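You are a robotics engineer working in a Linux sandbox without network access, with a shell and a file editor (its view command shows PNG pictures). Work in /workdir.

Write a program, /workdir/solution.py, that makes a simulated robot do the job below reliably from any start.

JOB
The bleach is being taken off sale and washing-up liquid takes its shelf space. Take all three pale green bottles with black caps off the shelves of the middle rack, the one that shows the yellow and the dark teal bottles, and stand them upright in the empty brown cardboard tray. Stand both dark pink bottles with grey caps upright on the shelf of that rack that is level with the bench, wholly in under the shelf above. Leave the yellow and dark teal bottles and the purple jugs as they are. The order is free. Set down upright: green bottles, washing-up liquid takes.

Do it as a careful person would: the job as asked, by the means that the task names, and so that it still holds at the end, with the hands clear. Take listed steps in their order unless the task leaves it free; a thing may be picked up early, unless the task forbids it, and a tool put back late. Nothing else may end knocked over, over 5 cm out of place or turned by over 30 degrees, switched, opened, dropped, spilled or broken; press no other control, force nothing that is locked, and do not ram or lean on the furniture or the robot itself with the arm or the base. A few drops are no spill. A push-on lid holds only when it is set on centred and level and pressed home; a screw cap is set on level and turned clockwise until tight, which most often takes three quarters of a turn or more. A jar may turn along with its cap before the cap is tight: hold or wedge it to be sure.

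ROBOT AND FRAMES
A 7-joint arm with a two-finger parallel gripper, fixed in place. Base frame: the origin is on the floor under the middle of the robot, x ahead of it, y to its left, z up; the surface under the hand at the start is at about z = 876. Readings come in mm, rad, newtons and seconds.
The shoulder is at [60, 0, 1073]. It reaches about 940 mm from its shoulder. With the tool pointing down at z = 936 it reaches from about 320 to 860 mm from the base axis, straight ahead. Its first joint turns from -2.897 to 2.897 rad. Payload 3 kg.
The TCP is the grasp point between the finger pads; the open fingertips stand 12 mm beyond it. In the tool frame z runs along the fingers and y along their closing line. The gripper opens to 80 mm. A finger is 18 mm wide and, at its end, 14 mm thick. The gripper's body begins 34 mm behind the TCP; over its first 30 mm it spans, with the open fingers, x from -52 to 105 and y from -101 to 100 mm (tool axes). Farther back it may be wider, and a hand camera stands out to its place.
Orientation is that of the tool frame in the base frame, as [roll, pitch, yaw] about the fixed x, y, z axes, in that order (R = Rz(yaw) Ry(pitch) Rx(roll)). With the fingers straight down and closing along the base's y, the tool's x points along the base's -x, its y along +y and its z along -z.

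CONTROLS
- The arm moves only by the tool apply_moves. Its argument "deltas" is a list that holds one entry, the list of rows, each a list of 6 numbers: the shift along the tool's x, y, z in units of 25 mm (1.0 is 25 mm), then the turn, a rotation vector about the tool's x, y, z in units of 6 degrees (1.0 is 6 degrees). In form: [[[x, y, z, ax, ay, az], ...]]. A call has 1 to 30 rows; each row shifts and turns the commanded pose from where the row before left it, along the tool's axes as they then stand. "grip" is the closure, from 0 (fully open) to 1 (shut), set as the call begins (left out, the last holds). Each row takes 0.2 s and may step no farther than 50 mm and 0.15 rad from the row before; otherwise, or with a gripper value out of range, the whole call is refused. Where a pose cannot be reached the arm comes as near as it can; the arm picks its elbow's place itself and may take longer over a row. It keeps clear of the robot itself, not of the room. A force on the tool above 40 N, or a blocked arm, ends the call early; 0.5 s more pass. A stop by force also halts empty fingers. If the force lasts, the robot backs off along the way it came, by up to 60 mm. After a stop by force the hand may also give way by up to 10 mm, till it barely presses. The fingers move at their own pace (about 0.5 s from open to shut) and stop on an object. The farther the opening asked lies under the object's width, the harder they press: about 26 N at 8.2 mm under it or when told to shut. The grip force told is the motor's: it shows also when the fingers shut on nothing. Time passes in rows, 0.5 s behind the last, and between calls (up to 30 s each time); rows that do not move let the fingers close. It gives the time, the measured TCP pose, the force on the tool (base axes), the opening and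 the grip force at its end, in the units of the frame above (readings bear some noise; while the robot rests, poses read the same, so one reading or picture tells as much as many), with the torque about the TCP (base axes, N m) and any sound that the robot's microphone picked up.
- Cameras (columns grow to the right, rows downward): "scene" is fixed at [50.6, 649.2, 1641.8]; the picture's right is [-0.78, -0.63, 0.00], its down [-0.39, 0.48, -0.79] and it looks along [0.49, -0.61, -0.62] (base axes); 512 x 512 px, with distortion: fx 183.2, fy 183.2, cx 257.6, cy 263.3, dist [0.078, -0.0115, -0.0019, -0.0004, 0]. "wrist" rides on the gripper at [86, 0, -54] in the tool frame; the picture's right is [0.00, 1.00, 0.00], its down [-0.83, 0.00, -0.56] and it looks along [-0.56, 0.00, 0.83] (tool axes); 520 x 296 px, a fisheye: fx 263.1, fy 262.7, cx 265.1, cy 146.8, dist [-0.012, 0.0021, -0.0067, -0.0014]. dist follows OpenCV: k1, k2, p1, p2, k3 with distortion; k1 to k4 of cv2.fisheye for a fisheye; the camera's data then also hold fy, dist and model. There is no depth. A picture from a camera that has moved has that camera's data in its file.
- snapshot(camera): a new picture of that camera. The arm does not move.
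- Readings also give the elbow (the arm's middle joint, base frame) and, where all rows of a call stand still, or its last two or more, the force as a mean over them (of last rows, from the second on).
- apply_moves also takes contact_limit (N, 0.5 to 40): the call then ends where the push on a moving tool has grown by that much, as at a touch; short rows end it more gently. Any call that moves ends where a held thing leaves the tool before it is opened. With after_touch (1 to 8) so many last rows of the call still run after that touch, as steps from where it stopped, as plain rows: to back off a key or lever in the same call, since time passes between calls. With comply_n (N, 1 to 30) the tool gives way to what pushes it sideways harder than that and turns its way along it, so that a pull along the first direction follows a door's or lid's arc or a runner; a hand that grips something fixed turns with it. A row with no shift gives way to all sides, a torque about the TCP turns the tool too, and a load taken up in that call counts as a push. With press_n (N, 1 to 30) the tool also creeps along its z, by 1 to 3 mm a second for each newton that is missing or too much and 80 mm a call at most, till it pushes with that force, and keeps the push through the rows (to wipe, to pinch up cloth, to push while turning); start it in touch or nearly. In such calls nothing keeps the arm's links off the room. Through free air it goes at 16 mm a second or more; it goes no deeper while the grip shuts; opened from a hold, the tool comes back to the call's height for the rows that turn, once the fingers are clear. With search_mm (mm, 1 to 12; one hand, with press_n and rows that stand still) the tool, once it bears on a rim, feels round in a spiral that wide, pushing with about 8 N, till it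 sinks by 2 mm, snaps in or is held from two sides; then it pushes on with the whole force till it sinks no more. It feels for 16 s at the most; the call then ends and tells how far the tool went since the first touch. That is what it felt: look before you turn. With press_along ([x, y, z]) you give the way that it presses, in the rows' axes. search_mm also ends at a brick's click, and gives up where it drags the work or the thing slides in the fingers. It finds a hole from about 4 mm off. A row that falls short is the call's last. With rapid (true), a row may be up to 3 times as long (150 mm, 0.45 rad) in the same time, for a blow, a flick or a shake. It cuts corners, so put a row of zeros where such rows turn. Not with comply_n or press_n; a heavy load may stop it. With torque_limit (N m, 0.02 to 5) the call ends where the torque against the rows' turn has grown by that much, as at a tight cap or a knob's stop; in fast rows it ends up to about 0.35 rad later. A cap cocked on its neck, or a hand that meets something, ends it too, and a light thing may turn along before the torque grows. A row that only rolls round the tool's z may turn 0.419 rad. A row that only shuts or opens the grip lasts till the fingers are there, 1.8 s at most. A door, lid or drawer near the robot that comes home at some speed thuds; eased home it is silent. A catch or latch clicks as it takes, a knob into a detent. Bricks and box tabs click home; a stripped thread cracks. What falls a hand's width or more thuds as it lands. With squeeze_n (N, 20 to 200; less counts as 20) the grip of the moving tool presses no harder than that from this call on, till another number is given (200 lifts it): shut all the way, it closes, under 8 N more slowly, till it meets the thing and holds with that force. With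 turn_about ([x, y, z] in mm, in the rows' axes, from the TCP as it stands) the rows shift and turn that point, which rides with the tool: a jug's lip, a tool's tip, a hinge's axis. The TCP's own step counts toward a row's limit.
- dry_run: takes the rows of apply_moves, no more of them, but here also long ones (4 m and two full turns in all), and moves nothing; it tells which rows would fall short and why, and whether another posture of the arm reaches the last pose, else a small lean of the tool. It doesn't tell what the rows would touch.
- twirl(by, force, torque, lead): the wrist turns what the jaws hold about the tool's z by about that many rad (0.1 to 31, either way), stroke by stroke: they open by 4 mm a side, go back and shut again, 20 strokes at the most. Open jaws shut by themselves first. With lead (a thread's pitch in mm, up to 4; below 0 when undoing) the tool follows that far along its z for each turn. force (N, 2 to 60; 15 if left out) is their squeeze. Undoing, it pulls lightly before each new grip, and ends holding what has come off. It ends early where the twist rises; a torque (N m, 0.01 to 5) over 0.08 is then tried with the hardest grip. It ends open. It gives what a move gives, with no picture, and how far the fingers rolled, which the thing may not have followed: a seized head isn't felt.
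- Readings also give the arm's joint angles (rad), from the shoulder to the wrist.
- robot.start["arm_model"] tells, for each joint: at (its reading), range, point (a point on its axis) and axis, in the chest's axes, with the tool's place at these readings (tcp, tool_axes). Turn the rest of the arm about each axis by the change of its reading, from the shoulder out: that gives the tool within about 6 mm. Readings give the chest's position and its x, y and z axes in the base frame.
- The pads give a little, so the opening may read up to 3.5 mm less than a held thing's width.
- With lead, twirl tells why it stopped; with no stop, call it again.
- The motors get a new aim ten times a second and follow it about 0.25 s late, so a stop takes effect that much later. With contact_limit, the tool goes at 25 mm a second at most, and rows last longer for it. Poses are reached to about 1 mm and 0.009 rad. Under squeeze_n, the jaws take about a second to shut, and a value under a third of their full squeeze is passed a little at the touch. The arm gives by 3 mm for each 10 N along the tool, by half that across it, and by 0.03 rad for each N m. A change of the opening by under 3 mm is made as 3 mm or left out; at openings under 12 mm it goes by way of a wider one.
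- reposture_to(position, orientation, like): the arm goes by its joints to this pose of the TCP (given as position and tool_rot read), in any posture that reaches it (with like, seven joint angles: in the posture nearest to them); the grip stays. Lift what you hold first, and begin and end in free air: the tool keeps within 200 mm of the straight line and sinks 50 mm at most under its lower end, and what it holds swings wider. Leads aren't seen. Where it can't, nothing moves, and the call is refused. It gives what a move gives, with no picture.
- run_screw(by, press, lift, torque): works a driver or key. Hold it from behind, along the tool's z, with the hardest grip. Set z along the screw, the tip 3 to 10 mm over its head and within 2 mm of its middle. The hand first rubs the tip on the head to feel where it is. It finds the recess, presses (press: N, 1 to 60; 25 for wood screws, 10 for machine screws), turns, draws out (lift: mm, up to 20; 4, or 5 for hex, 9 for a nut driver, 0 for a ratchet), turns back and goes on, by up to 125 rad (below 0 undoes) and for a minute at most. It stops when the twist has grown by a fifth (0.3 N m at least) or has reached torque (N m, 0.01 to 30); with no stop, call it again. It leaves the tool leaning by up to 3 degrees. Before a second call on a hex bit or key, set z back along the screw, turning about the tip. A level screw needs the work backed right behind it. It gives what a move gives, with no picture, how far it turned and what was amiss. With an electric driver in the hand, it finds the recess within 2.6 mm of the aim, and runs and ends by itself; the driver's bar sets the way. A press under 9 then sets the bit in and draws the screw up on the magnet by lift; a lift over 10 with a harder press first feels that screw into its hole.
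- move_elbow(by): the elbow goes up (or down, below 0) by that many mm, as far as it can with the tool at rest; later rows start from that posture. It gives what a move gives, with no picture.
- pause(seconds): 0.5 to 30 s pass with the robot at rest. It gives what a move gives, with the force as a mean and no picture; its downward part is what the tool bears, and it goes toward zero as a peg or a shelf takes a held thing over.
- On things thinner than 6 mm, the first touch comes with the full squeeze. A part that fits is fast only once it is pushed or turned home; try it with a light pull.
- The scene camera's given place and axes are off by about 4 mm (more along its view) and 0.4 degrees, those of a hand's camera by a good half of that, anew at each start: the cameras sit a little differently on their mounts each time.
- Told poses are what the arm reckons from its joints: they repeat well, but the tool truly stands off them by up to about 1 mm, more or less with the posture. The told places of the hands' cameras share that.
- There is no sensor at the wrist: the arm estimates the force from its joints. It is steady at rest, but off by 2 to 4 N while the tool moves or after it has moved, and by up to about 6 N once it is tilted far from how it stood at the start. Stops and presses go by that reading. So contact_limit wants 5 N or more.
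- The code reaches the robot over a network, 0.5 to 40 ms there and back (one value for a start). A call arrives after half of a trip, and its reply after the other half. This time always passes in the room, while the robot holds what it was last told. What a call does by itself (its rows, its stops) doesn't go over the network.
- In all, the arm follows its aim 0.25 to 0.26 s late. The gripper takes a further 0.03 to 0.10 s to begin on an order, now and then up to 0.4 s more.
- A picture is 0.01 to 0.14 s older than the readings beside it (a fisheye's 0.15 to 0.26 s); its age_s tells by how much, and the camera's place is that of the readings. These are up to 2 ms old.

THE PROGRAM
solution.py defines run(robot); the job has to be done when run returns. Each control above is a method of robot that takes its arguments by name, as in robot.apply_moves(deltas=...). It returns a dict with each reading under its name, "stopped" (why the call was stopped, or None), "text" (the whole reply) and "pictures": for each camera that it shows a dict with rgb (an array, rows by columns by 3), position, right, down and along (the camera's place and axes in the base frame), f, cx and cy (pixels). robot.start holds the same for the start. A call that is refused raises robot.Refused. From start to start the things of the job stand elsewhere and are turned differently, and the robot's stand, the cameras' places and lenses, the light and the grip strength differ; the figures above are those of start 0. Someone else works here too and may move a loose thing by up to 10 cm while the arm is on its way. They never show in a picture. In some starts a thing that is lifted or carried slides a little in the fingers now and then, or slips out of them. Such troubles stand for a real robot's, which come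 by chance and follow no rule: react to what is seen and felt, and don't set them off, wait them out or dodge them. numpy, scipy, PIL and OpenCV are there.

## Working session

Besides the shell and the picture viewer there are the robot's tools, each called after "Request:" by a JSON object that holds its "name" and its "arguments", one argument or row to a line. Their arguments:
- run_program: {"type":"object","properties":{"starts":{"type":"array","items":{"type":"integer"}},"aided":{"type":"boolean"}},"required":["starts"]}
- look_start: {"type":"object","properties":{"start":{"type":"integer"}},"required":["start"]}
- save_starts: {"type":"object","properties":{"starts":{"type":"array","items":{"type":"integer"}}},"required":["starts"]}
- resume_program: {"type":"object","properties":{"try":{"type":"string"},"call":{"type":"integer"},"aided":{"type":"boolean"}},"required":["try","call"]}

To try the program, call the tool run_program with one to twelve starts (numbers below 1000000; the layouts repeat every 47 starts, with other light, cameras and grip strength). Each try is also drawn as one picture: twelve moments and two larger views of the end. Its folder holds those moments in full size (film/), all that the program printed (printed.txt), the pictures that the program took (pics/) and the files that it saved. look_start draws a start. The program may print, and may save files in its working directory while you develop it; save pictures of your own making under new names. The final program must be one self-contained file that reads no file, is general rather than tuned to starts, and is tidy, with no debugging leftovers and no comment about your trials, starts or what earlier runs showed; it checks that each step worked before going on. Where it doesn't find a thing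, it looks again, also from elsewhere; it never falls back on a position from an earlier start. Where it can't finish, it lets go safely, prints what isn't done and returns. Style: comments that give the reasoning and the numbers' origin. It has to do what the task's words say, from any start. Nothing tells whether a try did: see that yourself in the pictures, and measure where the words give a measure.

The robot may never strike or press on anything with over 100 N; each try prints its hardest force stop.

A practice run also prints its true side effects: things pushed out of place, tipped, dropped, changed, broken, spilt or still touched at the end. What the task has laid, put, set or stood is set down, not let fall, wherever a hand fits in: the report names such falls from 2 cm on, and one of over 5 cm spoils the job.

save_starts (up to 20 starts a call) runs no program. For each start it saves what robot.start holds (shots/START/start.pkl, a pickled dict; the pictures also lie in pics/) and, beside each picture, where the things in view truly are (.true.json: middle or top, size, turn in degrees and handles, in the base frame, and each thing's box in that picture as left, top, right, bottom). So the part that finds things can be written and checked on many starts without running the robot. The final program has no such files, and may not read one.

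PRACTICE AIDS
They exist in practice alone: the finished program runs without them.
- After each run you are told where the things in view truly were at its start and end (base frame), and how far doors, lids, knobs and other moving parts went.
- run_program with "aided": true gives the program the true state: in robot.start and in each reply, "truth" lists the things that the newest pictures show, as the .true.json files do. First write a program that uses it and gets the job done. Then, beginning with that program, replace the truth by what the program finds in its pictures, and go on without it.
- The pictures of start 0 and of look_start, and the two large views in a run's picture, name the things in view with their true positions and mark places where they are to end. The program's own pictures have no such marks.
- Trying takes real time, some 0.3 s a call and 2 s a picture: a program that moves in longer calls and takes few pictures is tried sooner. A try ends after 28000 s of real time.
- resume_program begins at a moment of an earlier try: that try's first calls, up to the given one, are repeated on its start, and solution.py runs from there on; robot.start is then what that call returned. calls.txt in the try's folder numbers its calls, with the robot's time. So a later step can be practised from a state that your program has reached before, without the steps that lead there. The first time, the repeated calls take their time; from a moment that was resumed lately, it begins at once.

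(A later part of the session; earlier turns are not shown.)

View /workdir/pics/t.png

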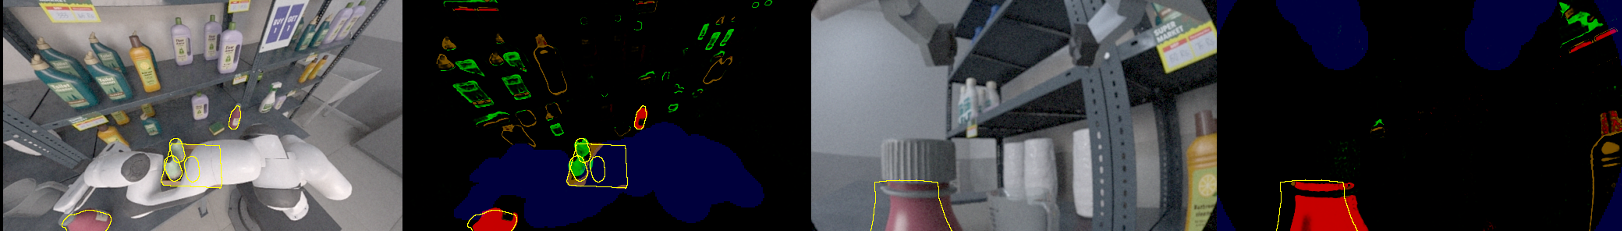

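```bash
cd /workdir && ls && wc -l src/*.py && cat src/f_job.py
```

```text
__pycache__
dev
mont.py
pics
runs
shots
sol.py
solution.py
src
src_bak1
src_bak2
src_bak3
start0
tab.py
  135 src/a_arm.py
  250 src/b_world.py
  239 src/c_plan.py
  206 src/d1_picture.py
  177 src/d2_things.py
   96 src/d3_eyes.py
  114 src/e_hand.py
  422 src/f_job.py
 1639 total
# ------------------------------------------------------------------ the job
OPEN = 62.0  # mm between the pads: 15 on either side of a cap
SLIDE = 15.0  # a bottle can slide this far down in the fingers before its cap leaves the pads
LIFT = SLIDE  # it is lifted this far before it moves sideways ...
HOVER = SLIDE + 9  # ... and brought this far above its new place, from where the surface is felt for
# The bottles are taken by their caps: the bodies leave only 5 mm a side in the open jaws, and at cap height the
# hand passes over the shoulders of other goods. Under a shelf the fingers must point nearly level. The camera
# goes below the hand, where there is more room.
ANY_PITCH = tool_axes(0.0, np.radians([4, 10, 16, 22, 29, 37, 50, 65, 85]))
LOW_PITCH = ANY_PITCH[:6]
# A push is made with the hand on edge, where it is slim, and 8 mm over the shelf. The lower finger then meets the
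# bottle about 60 mm up, low enough to slide it and not tip it.
PUSH_HEIGHT = 110.0


def lift_of(thing):
    """Up, but no farther from the shoulder: the deepest bottles stand at the very end of the arm's reach."""
    out = thing.grip_point() - SHOULDER
    return LIFT * np.r_[-out[:2] * out[2] / (out[:2] @ out[:2]), 1]


def moved_tool(q, by):
    p, R = tool_pose(q)
    return solve_ik(p + by, R, q, spare=0.04)


def legs(path, marks):
    """A path in parts that end where the TCP has these distances left to go; each with its distance."""
    left, at = np.r_[np.cumsum(norm(np.diff(tool_pose(path)[0], axis=0))[::-1])[::-1], 0], 0
    for mark in marks:
        stop = int(np.argmax(left <= mark))
        if stop > at or mark == marks[0]:
            yield path[at:stop + 1], float(left[stop])
            at = stop


class Job:
    def __init__(self, robot):
        self.arm = Arm(robot)
        self.scene = Scene(np.array(robot.start["pictures"]["scene"]["position"]))
        self.eyes = Eyes(robot, self.arm, self.scene)

    # -------------------------------------------------------------- looking around
    def view(self, places, yaw, dip, *keep_out):
        """Take a picture from the first of these camera places that can be reached, looking along yaw and down
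        by dip. The camera looks 34 degrees to the side of the fingers."""
        arm, R = self.arm, tool_axes(yaw, dip + np.radians(34))
        space = Space(self.scene.solids() + list(keep_out), arm.width)
        for place in places:
            point = place - R @ CAMERA_AT
            q, miss = solve_ik(point, R, arm.q, spare=0.2)
            if miss[0] > 1 or space.gap(q)[0] < 30 or abs(q[0, 2]) > 1.2:
                q, gap, _ = postures_at(space, point, R, any_yaw=False)
                q = q[gap >= max(min(gap.max(initial=0), 30), 20)][:2]
            with contextlib.suppress(Strayed):
                arm.follow(space, way_out(space, arm.q))
                path = find_path(space, arm.q, q, wanted=14)
                if path is not None:
                    arm.follow(space, path)
                    return self.eyes.look()

    def survey_bench(self, aside):
        """Down at the bench, from a ring round the base."""
        for yaw in np.radians([-75, -25, 25, 75]) + 0.25 * aside:
            places = [np.r_[SHOULDER[:2] + r * unit(yaw), z] for z in (1430, 1380) for r in (220, 260, 190)]
            self.view(places, yaw, np.radians(68 - 8 * abs(aside)))

    def survey_racks(self, aside):
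        for yaw in np.radians([50, 0, -50]) + 0.25 * aside:
            self.view([np.r_[r * unit(yaw), z] for z in (1400, 1340) for r in (320, 280)], yaw, np.radians(8))

    def survey_shelves(self, aside):
        """Along both shelves from above the goods' shoulders, to see those at the back too."""
        rack = self.scene.rack
        own, unknown = rack.to_own(SHOULDER)[1], rack.box(-10, RACK_DEPTH, -BAY, BAY, BENCH, 2100)
        for z, dip, sides in ((1170, 20, [-400, -130, 130, 400]), (1480, 8, [330, 0, -330])):
            for v in np.array(sides) + 90 * aside:
                places = [rack.point(u, v + f * (own - v), z)
                          for u, f in ((-230 + 60 * abs(aside), 0), (-280, 0.2), (-200, 0.4), (-330, 0.4))]
                self.view(places, rack.yaw + np.clip((v - own) / 2500 - v / 1800, -0.3, 0.3), np.radians(dip), unknown)

    def survey(self):
        """Find everything afresh. While something is missing, the views are taken again from a little aside."""
        arm, scene, eyes = self.arm, self.scene, self.eyes
        if scene.rack is None:
            arm.grip(80)
            if arm.p[2] < 1280:  # clear of whatever stands on the bench
                arm.check(arm.shift((1280 - arm.p[2]) * UP, 30))
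        else:
            eyes.pictures = []
        for aside in (0, 1, -1):
            self.survey_bench(aside)
            if scene.rack is None:
                self.survey_racks(aside)
                if not eyes.find_rack():
                    continue
            eyes.take_stock(WANTED)
            self.survey_shelves(aside)
            eyes.take_stock(OUTLINES)
            if not scene.missing():
                break
        else:
            if scene.rack is None:
                raise Trouble("the rack was not found")
        eyes.align_on_tray()
        eyes.sure = True

    # -------------------------------------------------------------- choosing a move
    def loaded(self, thing, load):
        """The space for a carry. The tray's walls count as higher, in case the bottle slides."""
        walls = [(*wall[:7], wall[7] + SLIDE) for tray in self.scene.of_kind("tray") for wall in tray.solids()[1:]]
        return Space(self.scene.solids(thing) + walls, 31, load)

    def grasps(self, thing, axes, *without):
        """Postures with the open fingers round the cap, their clearance there and lifted, and their axes' number."""
        space, half = Space(self.scene.solids(thing, *without), OPEN), lift_of(thing) / 2
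        q, _, aim = postures_at(space, thing.grip_point() + half, axes)
        if len(q) == 0:
            return q, np.zeros(0), aim
        (low, miss_low), (high, miss_high) = moved_tool(q, -half), moved_tool(q, half)
        return low, np.where(miss_low + miss_high < 1, np.minimum(space.gap(low), space.gap(high)), -99), aim

    def is_free(self, thing, spots, room):
        """Whether the bottle would stand this clear of everything else at these spots (x, y, z of its foot)."""
        z = spots[..., 2].max(initial=BENCH)
        beside = Space([s for s in self.scene.solids(thing) if s[6] < z + 100 and s[7] > z + 10], 0).solids
        return solid_gap(beside, spots[..., None, :] + 100 * UP, np.array([0, 35, 100.0])).min(-1) > room

    def final_spots(self, thing):
        if thing.kind == "green" and not self.scene.tray:
            return np.zeros((0, 3))
        if thing.kind == "green":  # two rows of three, 14 mm from the walls and 24 from each other
            x, y = np.meshgrid([-97, 0, 97], [-47, 47])
            spots = self.scene.tray.point(x, y, BENCH + TRAY_WALL)
            return spots[self.is_free(thing, spots, 10)]
        spots = self.scene.rack.point(*np.meshgrid([85, 180], np.arange(-425, 426, 25)), BENCH)
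        spots, chosen = spots[self.is_free(thing, spots, 22)], []
        for spot in spots[np.argsort(norm(spots - SHOULDER))]:
            if all(norm(spot - other) > 45 for other in chosen):
                chosen.append(spot)
        return np.reshape(chosen[:12], (-1, 3))

    def resting_spots(self, thing):
        """Open places about an arm's easy reach away, where a bottle can be taken again with any pitch."""
        u, v = np.meshgrid([-330, -260, -190, -120, -60, 60], np.arange(-560, 561, 70))
        spots = self.scene.rack.point(u, v, BENCH)
        reach = norm((spots - SHOULDER)[..., :2])
        spots = spots[(reach > 480) & (reach < 740) & self.is_free(thing, spots, 60)]
        if self.scene.tray:
            spots = spots[(np.abs(self.scene.tray.to_own(spots)) > TRAY_HALF).any(1)]
        spots = spots[norm(spots[:, :2] - thing.xy) > 80]
        return spots[np.argsort(norm(spots[:, :2] - thing.xy))[:8]]

    def plan(self, thing, spots, axes, least, later):
        """A grasp, the spot and the postures over it, with this much clearance and with paths between them.
        later: grasps of the other bottles, which the bottle in its new place should leave free."""
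        q, gap, aim = self.grasps(thing, axes)
        best = np.array([gap[aim == k].max(initial=-99) for k in range(len(axes))])
        usable = [k for k in np.argsort(-np.minimum(best, 20) - 0.01 * np.arange(len(axes))) if best[k] >= least]
        usable = usable[:3] + usable[3:][-1:]
        if not usable or len(spots) == 0:
            return None
        kinds, places = (n.ravel() for n in np.meshgrid(usable, np.arange(len(spots))))
        hand = Space(self.scene.solids(thing), OPEN)
        ends, room, pair = postures_at(hand, spots[places] + (GRIP_HEIGHT[thing.kind] + HOVER) * UP, axes[kinds], tries=40)
        if len(ends) == 0:
            return None
        down, miss = moved_tool(ends, -HOVER * UP)
        room = np.where(miss < 1, np.minimum(room, hand.gap(down)), -99)
        worth = np.zeros(len(spots))
        for n, spot in enumerate(spots):
            there = Space(Thing(thing.kind, spot[:2], spot[2]).solids(), OPEN)
            for other, other_gap in later:
                kept = np.minimum(other_gap, there.gap(other)).max()
                worth[n] -= 3 * np.clip(min(other_gap.max(), 20) - kept, 0, 25)
            if any(other.kind == thing.kind and other is not thing for other in self.scene.pending()):
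                left = np.minimum(room, there.gap(ends)) >= 12
                worth[n] += 3 * min(len(set(places[pair[left]]) - {n}), 3)
        room[worth[places[pair]] < -2 * (20 - least)] = -99
        score = np.minimum(best[kinds[pair]], 20) + np.minimum(room, 20) + worth[places[pair]]
        score[room < least] = -np.inf
        # Each pitch is tried with its best end postures, then with any; a short carry counts for more than room.
        found = []
        for slack in (4, 15):
            for k in sorted(usable, key=lambda k: -score[kinds[pair] == k].max(initial=-np.inf)):
                fit = (kinds[pair] == k) & (score > score.max() - slack) & (score > -np.inf)
                starts = q[(aim == k) & (gap >= max(least, min(best[k], 20) - slack))]
                loaded = self.loaded(thing, thing.as_load(axes[k]))
                carry = find_path(loaded, moved_tool(starts, lift_of(thing))[0], ends[fit], 80) if fit.any() else None
                if carry is not None:
                    end = norm(ends - carry[-1]).argmin()
                    found.append((len(carry) / 5 - score[end] - 2 * min(least_gap(loaded, carry), 8), end, carry))
                    if len(carry) < 90:
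                        break
            if found and min(len(f[2]) for f in found) < 130:
                break
        for _, end, carry in sorted(found, key=lambda f: f[0]):
            approach = find_path(Space(self.scene.solids(), OPEN), self.arm.q, moved_tool(carry[:1], -lift_of(thing))[0])
            if approach is not None:
                return functools.partial(self.move, thing, approach, spots[places[pair[end]]], carry)
        return None

    def plan_push(self, thing):
        """For a bottle so close behind other goods that the hand cannot get round its cap: a short, straight push to
        where it can, with the approach to it."""
        scene, foot = self.scene, np.r_[thing.xy, thing.z]
        heading, length = np.meshgrid(scene.rack.yaw + np.radians(np.arange(-130, 131, 10)), [55, 80])
        way = tool_axes(heading, 0.0)[..., 2]
        ends = foot + length[..., None] * way
        caps = np.repeat(ends.reshape(-1, 3), 2, 0) + (GRIP_HEIGHT[thing.kind] + LIFT / 2) * UP
        _, gap, aim = postures_at(Space(scene.solids(*scene.pending()), OPEN), caps,
                                  np.tile(LOW_PITCH[[0, 2]], (length.size, 1, 1)), tries=30)
        room = np.zeros(length.size)
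        np.maximum.at(room, aim // 2, np.minimum(gap, 18))
        room = ndimage.uniform_filter1d(room.reshape(length.shape), 3)  # a pushed bottle wanders off a little
        good = (room > 8) & self.is_free(thing, ends, 10) & self.is_free(thing, (foot + ends) / 2, 10)
        if not good.any():
            return None
        # The fingers may point up to 32 degrees off the push; then a corner of their 18 mm wide tips makes it.
        which, slant, side = np.indices((good.sum(), 9, 2)).reshape(3, -1)
        heading, length, way, ends, room = (x[good][which] for x in (heading, length, way, ends, room))
        slant = np.radians(8) * (slant - 4)
        axes = tool_axes(heading - slant, 0.0) @ Rot.from_rotvec(np.pi * (side[:, None] - 0.5) * UP).as_matrix()
        corner = 12 * axes[..., 2] + 9 * np.sign(slant)[:, None] * np.cross(UP, axes[..., 2])
        # The shelf that the hand skims counts as 7 mm lower, or it would hide the differences between the strokes.
        skimming = Space([(*s[:7], s[7] - 7 * (s[7] == thing.z)) for s in scene.solids(thing)], 80)
        q, gap, aim = postures_at(skimming, ends - 35 * way - corner + PUSH_HEIGHT * UP, axes, False, tries=24, keep=3)
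        if not (gap > 3).any():
            return None
        strokes, gap, aim = [q[gap > 3]], gap[gap > 3], aim[gap > 3]
        for _ in range(10):  # back from the stroke's end to 15 mm short of the bottle
            q, miss = moved_tool(strokes[0], -(length[aim, None] + 15) / 10 * way[aim])
            strokes, gap = [q] + strokes, np.where(miss < 1, np.minimum(gap, skimming.gap(q)), -99)
        score = np.minimum(gap, 15) + room[aim] / 2 - length[aim] / 50 - 2 * np.abs(slant[aim])
        best = [i for i in np.argsort(-score) if gap[i] > 3]
        for stroke in np.stack(strokes, 1)[best[:6]]:
            if least_gap(Space(scene.solids(thing), 80), stroke) > 3:
                approach = find_path(Space(scene.solids(), 80), self.arm.q, stroke[0])
                if approach is not None:
                    return functools.partial(self.push, thing, approach, stroke)
        return None

    def choose(self):
        """The next move, as a function that makes it. Deep bottles go first, while the bench is still clear for the
        forearm; a bottle that cannot go straight to its place is set down where it can be taken afresh."""
        scene, empty = self.scene, Space(self.scene.solids(), OPEN)
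        self.arm.follow(empty, way_out(empty, self.arm.q))
        pending = sorted(scene.pending(), key=lambda t: (t.kind == "pink", t.z >= UPPER, -norm(t.xy - SHOULDER[:2])))
        shelved = {t: self.grasps(t, LOW_PITCH, *pending)[:2] for t in pending if scene.rack.to_own(t.xy)[0] > 0}
        room = {thing: gap.max(initial=0) for thing, (_, gap) in shelved.items()}
        turns = [(least, thing) for least in (12, 4) for thing in pending if room.get(thing, 99) > 4]
        for thing in shelved:
            if room[thing] < 7:
                if move := self.plan_push(thing):
                    return move
                turns.sort(key=lambda turn: turn[1].kind == "pink")  # they might come to stand in a later push's way
        for least, thing in turns:
            later = [grasps for other, grasps in shelved.items() if other is not thing and room[other] > 4]
            axes = LOW_PITCH if thing in shelved else ANY_PITCH
            move = self.plan(thing, self.final_spots(thing), LOW_PITCH if thing.kind == "pink" else axes, least, later)
            if move is None and least < 12 and thing.moves < 3:
                move = self.plan(thing, self.resting_spots(thing), axes, least, later)
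            if move:
                return move
        return None

    # -------------------------------------------------------------- making it
    def reach(self, path, opening):
        """Bring the fingers to a bottle, with fresh looks on the way: from afar the scene camera sees more, from near
        the wrist camera. If something has been moved, the way that the hand came is the one known to be free."""
        self.arm.grip(opening)
        space, behind = Space(self.scene.solids(), opening), []
        for leg, left in legs(path, (9999, 800, 450, 260, 160, 90, 40, 0)):
            self.arm.follow(space, leg)
            behind.append(leg)
            if not all(self.eyes.check(camera) for camera in ["wrist"] * (left <= 260) + ["scene"] * (left > 90)):
                back = np.vstack(behind[-4:])[::-1]
                if least_gap(Space(self.scene.solids(), opening), back) > 2:
                    self.arm.follow(space, back)
                raise Trouble("something seems to have been moved")

    def take(self, thing):
        arm = self.arm
        arm.grip(0)
        if not 26 < arm.width < 36:
            arm.grip(OPEN)
            raise Trouble("the fingers did not close on a cap")
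        arm.holding = thing.as_load(arm.R)
        thing.moves += 1
        with contextlib.suppress(Stopped):
            arm.check(arm.shift(lift_of(thing), 3))

    def way_to(self, thing, spots):
        """For the bottle in the hand: one of the spots and a path to just above it, or None."""
        if len(spots) == 0:
            return None
        arm, hand = self.arm, Space(self.scene.solids(thing), OPEN)
        loaded = self.loaded(thing, arm.holding)
        R = tool_pose(loaded.level(arm.q[None])[0][0])[1]
        ends, room, place = postures_at(hand, spots + (GRIP_HEIGHT[thing.kind] + HOVER) * UP, R)
        out = way_out(loaded, arm.q)
        for least in (12, 4):
            path = find_path(loaded, out[-1], ends[room >= least])
            if path is not None:
                return spots[place[norm(ends - path[-1]).argmin()]], np.vstack([out[:-1], path])
        return None

    def travel(self, thing, path):
        """Carry the bottle along a path; False if something is seen to have been moved. It fills the wrist camera's
        picture, so the scene camera keeps watch, last before the bottle's foot comes level with the tray's rim.
        The rest of the way is felt for."""
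        arm, loaded = self.arm, self.loaded(thing, self.arm.holding)
        for leg, left in legs(path, (600, 260, 100, 0)):
            if left > 0:
                arm.follow(loaded, leg)
                if not self.eyes.check("scene", held=thing):
                    return False
            else:
                arm.follow(loaded, leg, contact_limit=14)
        return True

    def lower(self, thing, surface):
        """Lower the bottle till it stands on a surface at this height. A touch that comes early may mean that it
        has slid, and counts if a second push gets no farther; it cannot have slid by more than its cap's height."""
        arm, down = self.arm, surface + GRIP_HEIGHT[thing.kind]
        for _ in range(12):
            start = arm.p[2]
            try:
                arm.check(arm.shift(max(down - 8 - start, -60) * UP, 2, contact_limit=6))
            except Stopped:
                if arm.p[2] < down + 3 or (arm.p[2] > start - 1.5 and arm.p[2] < down + 22):
                    return
                if arm.p[2] > start - 1.5:
                    raise
            if arm.p[2] < down - 6:
                break
        raise Stopped("the bottle did not come to stand where it should")

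    def carry(self, thing, spot, path):
        """Stand the bottle on the spot or, if that can no longer be had, on another."""
        arm, origin = self.arm, np.r_[thing.xy, thing.z][None]
        loaded = self.loaded(thing, arm.holding)
        path = polish(loaded, np.vstack([arm.q, path[1:]]), 4, 9)  # the bottle was not taken exactly as planned
        way = (spot, path) if least_gap(loaded, path) > 2 else self.way_to(thing, spot[None])
        wanted, bumped = spot[None], False
        for _ in range(8):
            choices = [wanted, self.final_spots(thing)] * (not bumped) + [self.resting_spots(thing), origin]
            way = way or next(filter(None, (self.way_to(thing, spots) for spots in choices)), None)
            if way is None:
                break
            (spot, path), way = way, None
            try:
                if self.travel(thing, path):
                    return self.lower(thing, spot[2])
                wanted = np.zeros((0, 3))
            except Strayed:
                pass
            except Stopped:  # the scene must be wrong hereabouts, so the bottle is parked till after a new survey
                bumped, self.eyes.sure = True, False
                with contextlib.suppress(Stopped):
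                    arm.check(arm.shift(LIFT * UP, 3))
        self.eyes.sure = False
        with contextlib.suppress(Stopped):  # no way is left, so it is stood on whatever is under it
            self.lower(thing, self.scene.surface(arm.p))

    def let_go(self, thing):
        """Open, at first only a little so that the bottle settles between the pads, and see that it stands there."""
        arm = self.arm
        thing.xy, thing.z, arm.holding = arm.p[:2].copy(), self.scene.surface(arm.p), None
        if arm.width > 20:
            arm.grip(arm.width + 8)
        arm.grip(OPEN)
        self.eyes.check("wrist", [thing])

    def push(self, thing, approach, stroke):
        """Push and draw back; the next survey tells how it went."""
        self.reach(approach, 80)
        arm, space = self.arm, Space(self.scene.solids(thing), 80)
        start, self.eyes.sure = arm.p, False
        with contextlib.suppress(Trouble):
            arm.follow(space, stroke, contact_limit=14)
        thing.xy = thing.xy + (arm.p - start)[:2]
        arm.follow(space, np.vstack([arm.q, stroke[norm(tool_pose(stroke)[0] - arm.p).argmin()::-1]]))

    def move(self, thing, approach, spot, path):
        self.reach(approach, OPEN)
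        try:
            self.take(thing)
            self.carry(thing, spot, path)
        except Slipped:
            self.let_go(thing)
            raise
        self.let_go(thing)

    def work(self):
        """Survey, move bottles till none is left or something is in doubt, and so on, till a survey leaves no move
        to make. So the last survey checks the result, and it ends with the hand well clear."""
        for _ in range(10):
            try:
                self.survey()
                moves = 0
                while self.eyes.sure and moves < 15 and (move := self.choose()):
                    moves += 1
                    with contextlib.suppress(Strayed):
                        move()
                if moves == 0:
                    break
            except Trouble as why:
                print(f"Looking again: {why}.")

    def report(self):
        scene = self.scene
        faults = ["the rack was not found"] if scene.rack is None else (
            [f"a {kind} {'was' if kind == 'tray' else 'bottle was'} not found" for kind in scene.missing()]
            + [f"a {thing.kind} bottle is not in its place" for thing in scene.pending()])
        print("Not done: " + "; ".join(faults) + "." if faults else "Done: all five bottles are seen in their places.")


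def run(robot):
    job = Job(robot)
    job.work()
    job.report()
```

```bash
cd /workdir && cat src/a_arm.py src/b_world.py
```

```text
import contextlib
import functools

import cv2
import numpy as np
from scipy import ndimage
from scipy.linalg import solve_banded
from scipy.optimize import minimize
from scipy.spatial.transform import Rotation as Rot

UP = np.array([0.0, 0.0, 1.0])


def unit(angle):
    return np.array([np.cos(angle), np.sin(angle)])


def norm(v):
    return np.sqrt((v * v).sum(-1))


# ------------------------------------------------------------------ the arm
# Link lengths and twists (modified Denavit-Hartenberg; mm, quarter turns), the joints' senses, zeros and
# ranges, all as robot.start["arm_model"] tells them.
SHOULDER = np.array([60.0, 0.0, 1073.0])
LINKS = [(0, 0, 0), (0, 0, -1), (0, 316, 1), (82.5, 0, 1), (-82.5, 384, -1), (0, 0, 1), (88, 0, 1)]
TOOL_LENGTH = 207.0
SENSE = np.array([1, 1, 1, -1, 1, -1, 1.0])
ZERO = np.array([0, 0, 0, 0, 0, np.pi, np.pi])
Q_MIN = np.array([-2.862, -1.727, -2.862, 0.105, -2.862, -0.575, -3.647])
Q_MAX = np.array([2.862, 1.727, 2.862, 3.036, 2.862, 3.124, 2.076])
Q_SPARE = 0.08  # plans keep this far from the joints' ends, as the arm's own posture differs a little
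LEVER = 200.0  # mm that one rad of the tool's turn counts for


def frames(q):
    """Axes (n, 8, 3, 3) and origins (n, 8, 3) of the seven links and the tool for postures q (n, 7)."""
    t = np.atleast_2d(q) * SENSE + ZERO
    c, s = np.cos(t)[..., None], np.sin(t)[..., None]
    R, P = np.empty((len(t), 8, 3, 3)), np.empty((len(t), 8, 3))
    (x, y, z), p = np.eye(3), SHOULDER
    for i, (a, d, twist) in enumerate(LINKS):
        if twist:
            y, z = twist * z, -twist * y
        p = p + a * x + d * z
        x, y = c[:, i] * x + s[:, i] * y, c[:, i] * y - s[:, i] * x
        R[:, i, :, 0], R[:, i, :, 1], R[:, i, :, 2], P[:, i] = x, y, z, p
    R[:, 7], P[:, 7] = R[:, 6], p + TOOL_LENGTH * z
    return R, P


def tool_pose(q):
    R, P = frames(q)
    return (P[0, 7], R[0, 7]) if np.ndim(q) == 1 else (P[:, 7], R[:, 7])


def jacobian(R, P):
    """(n, 6, 7): the TCP's shift and the tool's turn (times LEVER) for each joint."""
    axes = R[:, :7, :, 2] * SENSE[:, None]
    return np.concatenate([np.cross(axes, P[:, 7:] - P[:, :7]), LEVER * axes], 2).transpose(0, 2, 1)


def least_step(J, error, damping=3.0):
    """The smallest joint step that removes the error."""
    Jt = J.transpose(0, 2, 1)
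    return (Jt @ np.linalg.solve(J @ Jt + damping ** 2 * np.eye(J.shape[1]), error[..., None]))[..., 0]


def self_motion(J):
    """The joint direction that swings the elbow and leaves the tool at rest."""
    return np.linalg.svd(J)[2][:, -1]


def agility(R, P):
    """How far each posture is from a singular one, and the slope of that by the joints. Where the tool moves less
    than 15 mm per rad in its worst direction, the arm jams or starts to shake; so what it has above that is counted
    like mm of clearance. A stretched elbow is singular too, but harmless and needed for the deepest bottles."""
    J = jacobian(R, P)
    squares, ways = np.linalg.eigh(J @ J.transpose(0, 2, 1))
    least, way = np.sqrt(np.abs(squares[:, 0])), ways[:, None, :, 0]
    shifts, turns = J[:, :3].transpose(0, 2, 1), J[:, 3:].transpose(0, 2, 1)
    parts = (way @ J).transpose(0, 2, 1) / (least[:, None, None] + 1e-6)
    inner = np.cumsum(parts * turns, 1)
    outer_shift, outer_turn = (np.cumsum((parts * x)[:, ::-1], 1)[:, ::-1] - parts * x for x in (shifts, turns))
    slope = (way[..., :3] * (np.cross(turns, outer_shift) + np.cross(inner, shifts))
             + way[..., 3:] * np.cross(turns, outer_turn)).sum(2) / LEVER
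    straight = np.maximum(1 - np.arccos(np.clip((R[:, 2, :, 2] * R[:, 4, :, 2]).sum(1), -1, 1)), 0)
    slope[:, 3] -= 120 * (straight > 0)
    return least - 15 + 120 * straight, slope


def solve_ik(p, R, q, rounds=30, spare=Q_SPARE):
    """Postures for the tool pose (p, R), from q by smallest steps, as the arm does itself; and the miss."""
    q = np.atleast_2d(q)
    for _ in range(rounds):
        F, P = frames(q)
        turn = Rot.from_matrix(R @ F[:, 7].transpose(0, 2, 1)).as_rotvec()
        error = np.concatenate([p - P[:, 7], LEVER * turn], 1)
        if np.abs(error).max() < 0.05:
            break
        step = least_step(jacobian(F, P), error)
        step *= 0.5 / np.maximum(0.5, np.abs(step).max(1, keepdims=True))
        q = np.clip(q + step, Q_MIN + spare, Q_MAX - spare)
    return q, norm(error)


def tool_axes(yaw, pitch, camera_up=False):
    """Fingers pointing along yaw and down by pitch, closing along a level line."""
    yaw, pitch, side = np.broadcast_arrays(yaw, pitch, np.where(camera_up, -1.0, 1.0))
    z = np.stack([np.cos(yaw) * np.cos(pitch), np.sin(yaw) * np.cos(pitch), -np.sin(pitch)], -1)
    y = np.stack([-np.sin(yaw) * side, np.cos(yaw) * side, 0 * side], -1)
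    return np.stack([np.cross(y, z), y, z], -1)


# Balls (x, y, z, radius) that cover each link in its own axes. Those of the upper arm and forearm are 6 mm
# oversize, because the elbow's place is only foreseen, not commanded.
ARM_BALLS = {
    0: [(0, -75, 0, 62), (0, -25, 0, 62), (0, -35, -65, 62), (0, 0, -130, 66), (0, 0, -190, 72)],
    1: [(0, 0, 75, 62), (0, 0, 25, 62), (0, -65, 35, 62), (0, -125, 5, 64), (0, -175, 0, 64)],
    2: [(0, 0, -95, 66), (30, 25, -55, 64), (82, 58, 0, 62), (82, 20, 0, 62)],
    3: [(0, 0, 20, 62), (0, 0, 58, 62), (-45, 40, 30, 64), (-82, 95, 0, 66)],
    4: [(0, 0, -230, 64), (0, 30, -190, 58), (0, 65, -155, 44), (0, 82, -115, 40), (0, 90, -75, 41),
        (0, 90, -40, 45), (0, 82, 0, 55), (0, 40, 0, 57)],
    5: [(0, 0, 6, 53), (45, 8, 4, 52), (88, 43, 0, 52), (88, 10, 0, 49), (88, -20, 0, 49)],
    6: [(0, 0, 55, 48), (0, 0, 80, 48), (0, -42, 84, 29), (0, -64, 86, 25)],
}
# The hand in the tool's axes: its body (y within 101, from 34 mm behind the TCP), the block on its -x side
# (out to 52), and the camera with its stalk (out to 105 and more).
HAND_BALLS = ([(0, y, -56, 24) for y in (-78, -52, -26, 0, 26, 52, 78)]
              + [(0, y, -84, 30) for y in (-73, -44, -15, 15, 44, 73)]
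              + [(x, y, -46, 13) for x in (-8, 8) for y in (-89, 89)]
              + [(-40, y, z, 17) for y in (-14, 14) for z in (-52, -72)]
              + [(0, 85, -112, 16), (42, 0, -92, 15), (64, 0, -80, 15), (88, 0, -58, 25)])
CAMERA_AT = np.array([86.0, 0.0, -54.0])
FINGER_BALLS = [(8, 3, 11), (11, -13, 12), (14, -28, 14)]  # out from the pad's face, z, radius
# ------------------------------------------------------------------ shapes and distances
# A solid is an upright box with rounded edges: x, y, yaw, half length, half width, edge radius, foot, top.
def solid(xy, yaw, half_x, half_y, radius, foot, top):
    return xy[0], xy[1], yaw, half_x, half_y, radius, foot, top


# The robot's own plate and the mast with its head, measured in the pictures.
ROBOT_SOLIDS = [solid((-20, 40), 0, 185, 170, 0, 680, 745), solid((-160, 168), 0, 32, 32, 32, 700, 1600),
                solid((-140, 168), 0, 45, 98, 20, 1515, 1620)]


def solid_gap(s, c, ball):
    """Distance of balls (centres c; radius, added radius, half height: so also upright drums) from solids s."""
    dx, dy = c[..., 0] - s[..., 0], c[..., 1] - s[..., 1]
    a = np.abs(dx * s[..., 2] + dy * s[..., 3]) - s[..., 4]
    b = np.abs(dy * s[..., 2] - dx * s[..., 3]) - s[..., 5]
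    flat = (np.sqrt(np.maximum(a, 0) ** 2 + np.maximum(b, 0) ** 2) + np.minimum(np.maximum(a, b), 0)
            - s[..., 6] - ball[..., 1])
    high = np.abs(c[..., 2] - s[..., 7]) - s[..., 8] - ball[..., 2]
    return (np.sqrt(np.maximum(flat, 0) ** 2 + np.maximum(high, 0) ** 2) + np.minimum(np.maximum(flat, high), 0)
            - ball[..., 0])


class Space:
    """The arm, with its fingers at some opening and perhaps a load, among solids."""

    def __init__(self, solids, opening, load=None):
        """load: (up, drums), the room's up in the tool's axes and (centre in these axes, radius, half height)."""
        balls = [(link, *b, 0, 0) for link, bs in ARM_BALLS.items() for b in bs]
        balls += [(7, *b, 0, 0) for b in HAND_BALLS]
        balls += [(7, 0, side * (opening / 2 + y), z, r, 0, 0) for y, z, r in FINGER_BALLS for side in (-1, 1)]
        self.up, drums = load or (None, [])
        balls += [(7, *centre, 0, r, h) for centre, r, h in drums]
        balls = np.array(balls, float)
        self.link, self.local, self.ball = balls[:, 0].astype(int), balls[:, 1:4], balls[:, 4:]
        self.starts = np.searchsorted(self.link, np.arange(9))
        self.reach = self.ball[:, :1] + self.ball[:, [1, 1, 2]]
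        self.reach[(self.link == 0) & (self.local[:, 2] < -100)] = -1e4  # the arm's foot meets nothing new

        x, y, yaw, hx, hy, r, foot, top = np.array(list(solids) + ROBOT_SOLIDS, float).T
        c, s = np.cos(yaw), np.sin(yaw)
        self.solids = np.stack([x, y, c, s, hx - r, hy - r, r, (foot + top) / 2, (top - foot) / 2], 1)
        self.middle = self.solids[:, [0, 1, 7]]
        self.extent = np.stack([abs(c) * hx + abs(s) * hy, abs(s) * hx + abs(c) * hy, (top - foot) / 2], 1)

        # The hand and its load against the shoulder, the upper arm and the thick part of the forearm.
        late = np.flatnonzero((self.link >= 5) & ((self.ball[:, 0] > 23) | (self.ball[:, 1] > 0)))
        forearm = np.flatnonzero(self.link == 4)[:5]
        pairs = [(i, j) for i in late for j in np.flatnonzero(self.link <= 1)]
        pairs += [(i, j) for i in late if self.link[i] == 7 for j in forearm]
        self.pair_a, self.pair_b = np.array(pairs).T
        size = self.ball[:, 0] + np.hypot(self.ball[:, 1], self.ball[:, 2])
        self.pair_size = size[self.pair_a] + size[self.pair_b]

    def centres(self, R, P):
        out = np.empty((len(R), len(self.link), 3))
        for k in range(8):
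            part = slice(self.starts[k], self.starts[k + 1])
            out[:, part] = self.local[part] @ R[:, k].transpose(0, 2, 1) + P[:, k, None]
        return out

    def near(self, C, within):
        """Posture, ball and solid numbers and the gap, for all pairs whose bounding boxes come within this."""
        low, high = (C - self.reach).min((0, 1)) - within, (C + self.reach).max((0, 1)) + within
        some = np.flatnonzero(((self.middle + self.extent > low) & (self.middle - self.extent < high)).all(1))
        close = True
        for k in range(3):
            limit = (self.reach[:, k, None] + self.extent[some, k] + within).astype(np.float32)
            close = close & (np.abs(C[..., k, None].astype(np.float32)
                                    - self.middle[some, k].astype(np.float32)) < limit)
        n, b, s = np.nonzero(close)
        return n, b, some[s], solid_gap(self.solids[some[s]], C[n, b], self.ball[b])

    def gap(self, q, within=40.0):
        """The least clearance at each posture, up to the given bound."""
        q = np.atleast_2d(q)
        if len(q) == 0:
            return np.zeros(0)
        if len(q) > 200:
            return np.concatenate([self.gap(q[i:i + 200], within) for i in range(0, len(q), 200)])
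        R, P = frames(q)
        C = self.centres(R, P)
        own = (norm(C[:, self.pair_a] - C[:, self.pair_b]) - self.pair_size).min(1)
        out = np.minimum(np.minimum(own, agility(R, P)[0]), within)
        n, _, _, d = self.near(C, within)
        np.minimum.at(out, n, d)
        return out

    def contacts(self, R, P, within):
        """Posture number, gap and the gap's slope by the joints, for all pairs that come within this."""
        C = self.centres(R, P)
        n, b, s, d = self.near(C, within)
        n, b, s, d = (v[d < within] for v in (n, b, s, d))
        away = (solid_gap(self.solids[s][:, None], C[n, b][:, None] + 0.1 * np.eye(3), self.ball[b][:, None])
                - d[:, None]) / 0.1
        between = C[:, self.pair_a] - C[:, self.pair_b]
        own = norm(between) - self.pair_size
        m, k = np.nonzero(own < within)
        first = np.concatenate([0 * n, self.link[self.pair_b[k]] + 1])
        n, b, d = np.concatenate([n, m]), np.concatenate([b, self.pair_a[k]]), np.concatenate([d, own[m, k]])
        away = np.concatenate([away, between[m, k] / norm(between[m, k])[:, None]])
        axes = R[n, :7, :, 2] * SENSE[:, None]
        slope = (np.cross(axes, C[n, b][:, None] - P[n, :7]) * away[:, None]).sum(2)
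        joints = np.arange(7)
        slope *= (joints >= first[:, None]) & (joints <= self.link[b][:, None])
        free, freer = agility(R, P)
        m = np.flatnonzero(free < within)
        return np.r_[n, m], np.r_[d, free[m]], np.vstack([slope, freer[m]])

    def level(self, q, rounds=3):
        """The nearest postures in which the load hangs upright, and whether that was reached."""
        if self.up is None:
            return q, np.ones(len(q), bool)
        for _ in range(rounds):
            R, P = frames(q)
            lean = np.cross(R[:, 7] @ self.up, UP)[:, :2]
            q = np.clip(q + least_step(jacobian(R, P)[:, 3:5], LEVER * lean), Q_MIN + Q_SPARE, Q_MAX - Q_SPARE)
        return q, (frames(q)[0][:, 7] @ self.up)[:, 2] > np.cos(0.02)


# ------------------------------------------------------------------ the rack and the goods
BENCH = 876.0  # the bench top and the shelf that is level with it
UPPER = 1250.0  # the next shelf up
# The rack's build, measured in its own axes (u into it from its front, v to the left from its middle).
POST_INSIDE, BAY, RACK_DEPTH, LIP = 490.0, 533.0, 382.0, 30.0
DECKS = (UPPER, 1613.0, 1985.0)
CARD_DROP = 75.0  # a price card hangs down this far from a deck's top
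TRAY_HALF, TRAY_HEIGHT, TRAY_WALL = np.array([150.0, 100.0]), 60.0, 4.0

# Each kind of goods as a stack of (foot, top, half depth, half width, edge radius, shift to the left),
# measured in pictures rectified to the thing's own plane.
STACKS = {
    "green": [(0, 155, 35, 35, 35, 0), (155, 172, 30, 30, 30, 0), (172, 184, 23, 23, 23, 0), (184, 206, 16, 16, 16, 0)],
    "pink": [(0, 145, 33, 33, 33, 0), (145, 165, 29, 29, 29, 0), (165, 182, 22, 22, 22, 0), (182, 216, 16, 16, 16, 0)],
    "purple": [(0, 195, 29, 59, 20, 0), (195, 214, 28, 52, 22, 0), (214, 226, 23, 38, 20, 3),
               (226, 253, 17, 17, 17, 5)],
    "yellow": [(0, 198, 23, 38, 15, 0), (198, 209, 21, 29, 17, 0), (209, 243, 19, 19, 19, 0)],
    "teal": [(0, 135, 25, 47, 18, 0), (135, 155, 24, 38, 18, 9), (155, 175, 22, 27, 20, 19),
             (175, 214, 18, 19, 18, 21)],
}
WANTED = {"green": 3, "pink": 2, "tray": 1}
# On the caps, which span 186 to 206 and 200 to 216 mm. Lower down the pads would meet the shoulder or hook into
# the neck ring and drag the bottle as they open.
GRIP_HEIGHT = {"green": 198.0, "pink": 208.0}


class Plan2D:
    """A place and a turn in the plan view, with the axes that go with them."""

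    def __init__(self, xy, yaw):
        self.xy, self.yaw = np.array(xy, float), yaw

    def to_base(self, uv):
        return self.xy + np.asarray(uv) @ [unit(self.yaw), unit(self.yaw + np.pi / 2)]

    def to_own(self, xy):
        return (np.asarray(xy)[..., :2] - self.xy) @ [unit(-self.yaw), unit(np.pi / 2 - self.yaw)]

    def point(self, u, v, z):
        u, v, z = np.broadcast_arrays(u, v, z)
        return np.concatenate([self.to_base(np.stack([u, v], -1)), z[..., None]], -1)

    def box(self, u0, u1, v0, v1, foot, top, radius=0):
        middle = self.to_base([(u0 + u1) / 2, (v0 + v1) / 2])
        return solid(middle, self.yaw, abs(u1 - u0) / 2, abs(v1 - v0) / 2, radius, foot, top)


class Thing(Plan2D):
    def __init__(self, kind, xy, z, yaw=0.0):
        super().__init__(xy, yaw)
        self.kind, self.z, self.moves = kind, z, 0

    @property
    def pose(self):
        return np.r_[self.xy, self.yaw]

    def solids(self):
        if self.kind == "tray":
            (a, b), w, z, top = TRAY_HALF, TRAY_WALL, self.z, self.z + TRAY_HEIGHT
            return [self.box(-a, a, -b, b, z, z + w), self.box(-a, a, -b, w - b, z, top), self.box(-a, a, b - w, b, z, top),
                    self.box(-a, w - a, -b, b, z, top), self.box(a - w, a, -b, b, z, top)]
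        return [self.box(-a, a, left - b, left + b, self.z + foot, self.z + top, r)
                for foot, top, a, b, r, left in STACKS[self.kind]]

    def grip_point(self):
        return np.array([*self.xy, self.z + GRIP_HEIGHT[self.kind]])

    def as_load(self, R):
        """This bottle as it hangs from a tool with axes R that holds it by the cap."""
        up = R.T @ UP
        return up, [(up * ((foot + top) / 2 - GRIP_HEIGHT[self.kind]), r, (top - foot) / 2)
                    for foot, top, r, *_ in STACKS[self.kind]]


def rack_solids(rack, cards):
    """Bench, decks, posts, wall, the racks at either side (shut off whole), the sign and the price cards."""
    out = [rack.box(-420, RACK_DEPTH, -1000, 1600, BENCH - 60, BENCH),
           rack.box(RACK_DEPTH, RACK_DEPTH + 100, -BAY, BAY, 0, 2100),
           rack.box(-3, RACK_DEPTH, -BAY, BAY, DECKS[1] - LIP, 2100),
           rack.box(0, RACK_DEPTH, -BAY, BAY, UPPER - LIP, UPPER),
           rack.box(-25, 0, -POST_INSIDE + 5, -900, 1335, 1900)]
    for side in (-1, 1):
        out += [rack.box(-3, 12, side * POST_INSIDE, side * BAY, BENCH, 2100),
                rack.box(RACK_DEPTH - 12, RACK_DEPTH, side * POST_INSIDE, side * BAY, BENCH, 2100),
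                rack.box(-12, RACK_DEPTH, side * BAY, side * 1600, BENCH, 2100)]
    return out + [rack.box(-5, 2, v0, v1, deck - CARD_DROP, deck) for v0, v1, deck in cards]


class Scene:
    """What is known of the room."""

    def __init__(self, camera):
        self.rack = None
        self.things, self.cards, self.clutter = [], [], []
        self.fixtures = [solid(camera, 0, 50, 50, 50, camera[2] - 50, camera[2] + 50)]  # the scene camera

    def solids(self, *without):
        if self.rack is None:
            # Until the rack is found the arm keeps near its base and high up, where it started.
            return self.fixtures + [solid((inner + 300) * unit(a), a, 300, 600, 0, 0, top)
                                    for a in np.radians([-90, -45, 0, 45, 90]) for inner, top in ((545, 2500), (270, 1100))]
        return (self.fixtures + rack_solids(self.rack, self.cards) + self.clutter
                + [s for thing in self.things if thing not in without for s in thing.solids()])

    def screens(self):
        """What hides things from a camera, apart from other things."""
        return rack_solids(self.rack, self.cards)[2:]

    def surface(self, point):
        """The height of the shelf or bench under a point."""
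        return UPPER if point[2] > UPPER and self.rack.to_own(point)[0] > 0 else BENCH

    def of_kind(self, *kinds):
        return [thing for thing in self.things if thing.kind in kinds]

    @property
    def tray(self):
        return next(iter(self.of_kind("tray")), None)

    def missing(self):
        return [kind for kind, count in WANTED.items() for _ in range(count - len(self.of_kind(kind)))]

    def in_place(self, thing):
        if thing.kind == "green":
            return bool(self.tray) and thing.z < UPPER and (np.abs(self.tray.to_own(thing.xy)) < TRAY_HALF - 30).all()
        u, v = self.rack.to_own(thing.xy)
        return thing.z < UPPER and u > 50 and abs(v) < POST_INSIDE - 33

    def pending(self):
        return [thing for thing in self.of_kind("green", "pink") if not self.in_place(thing)]
```

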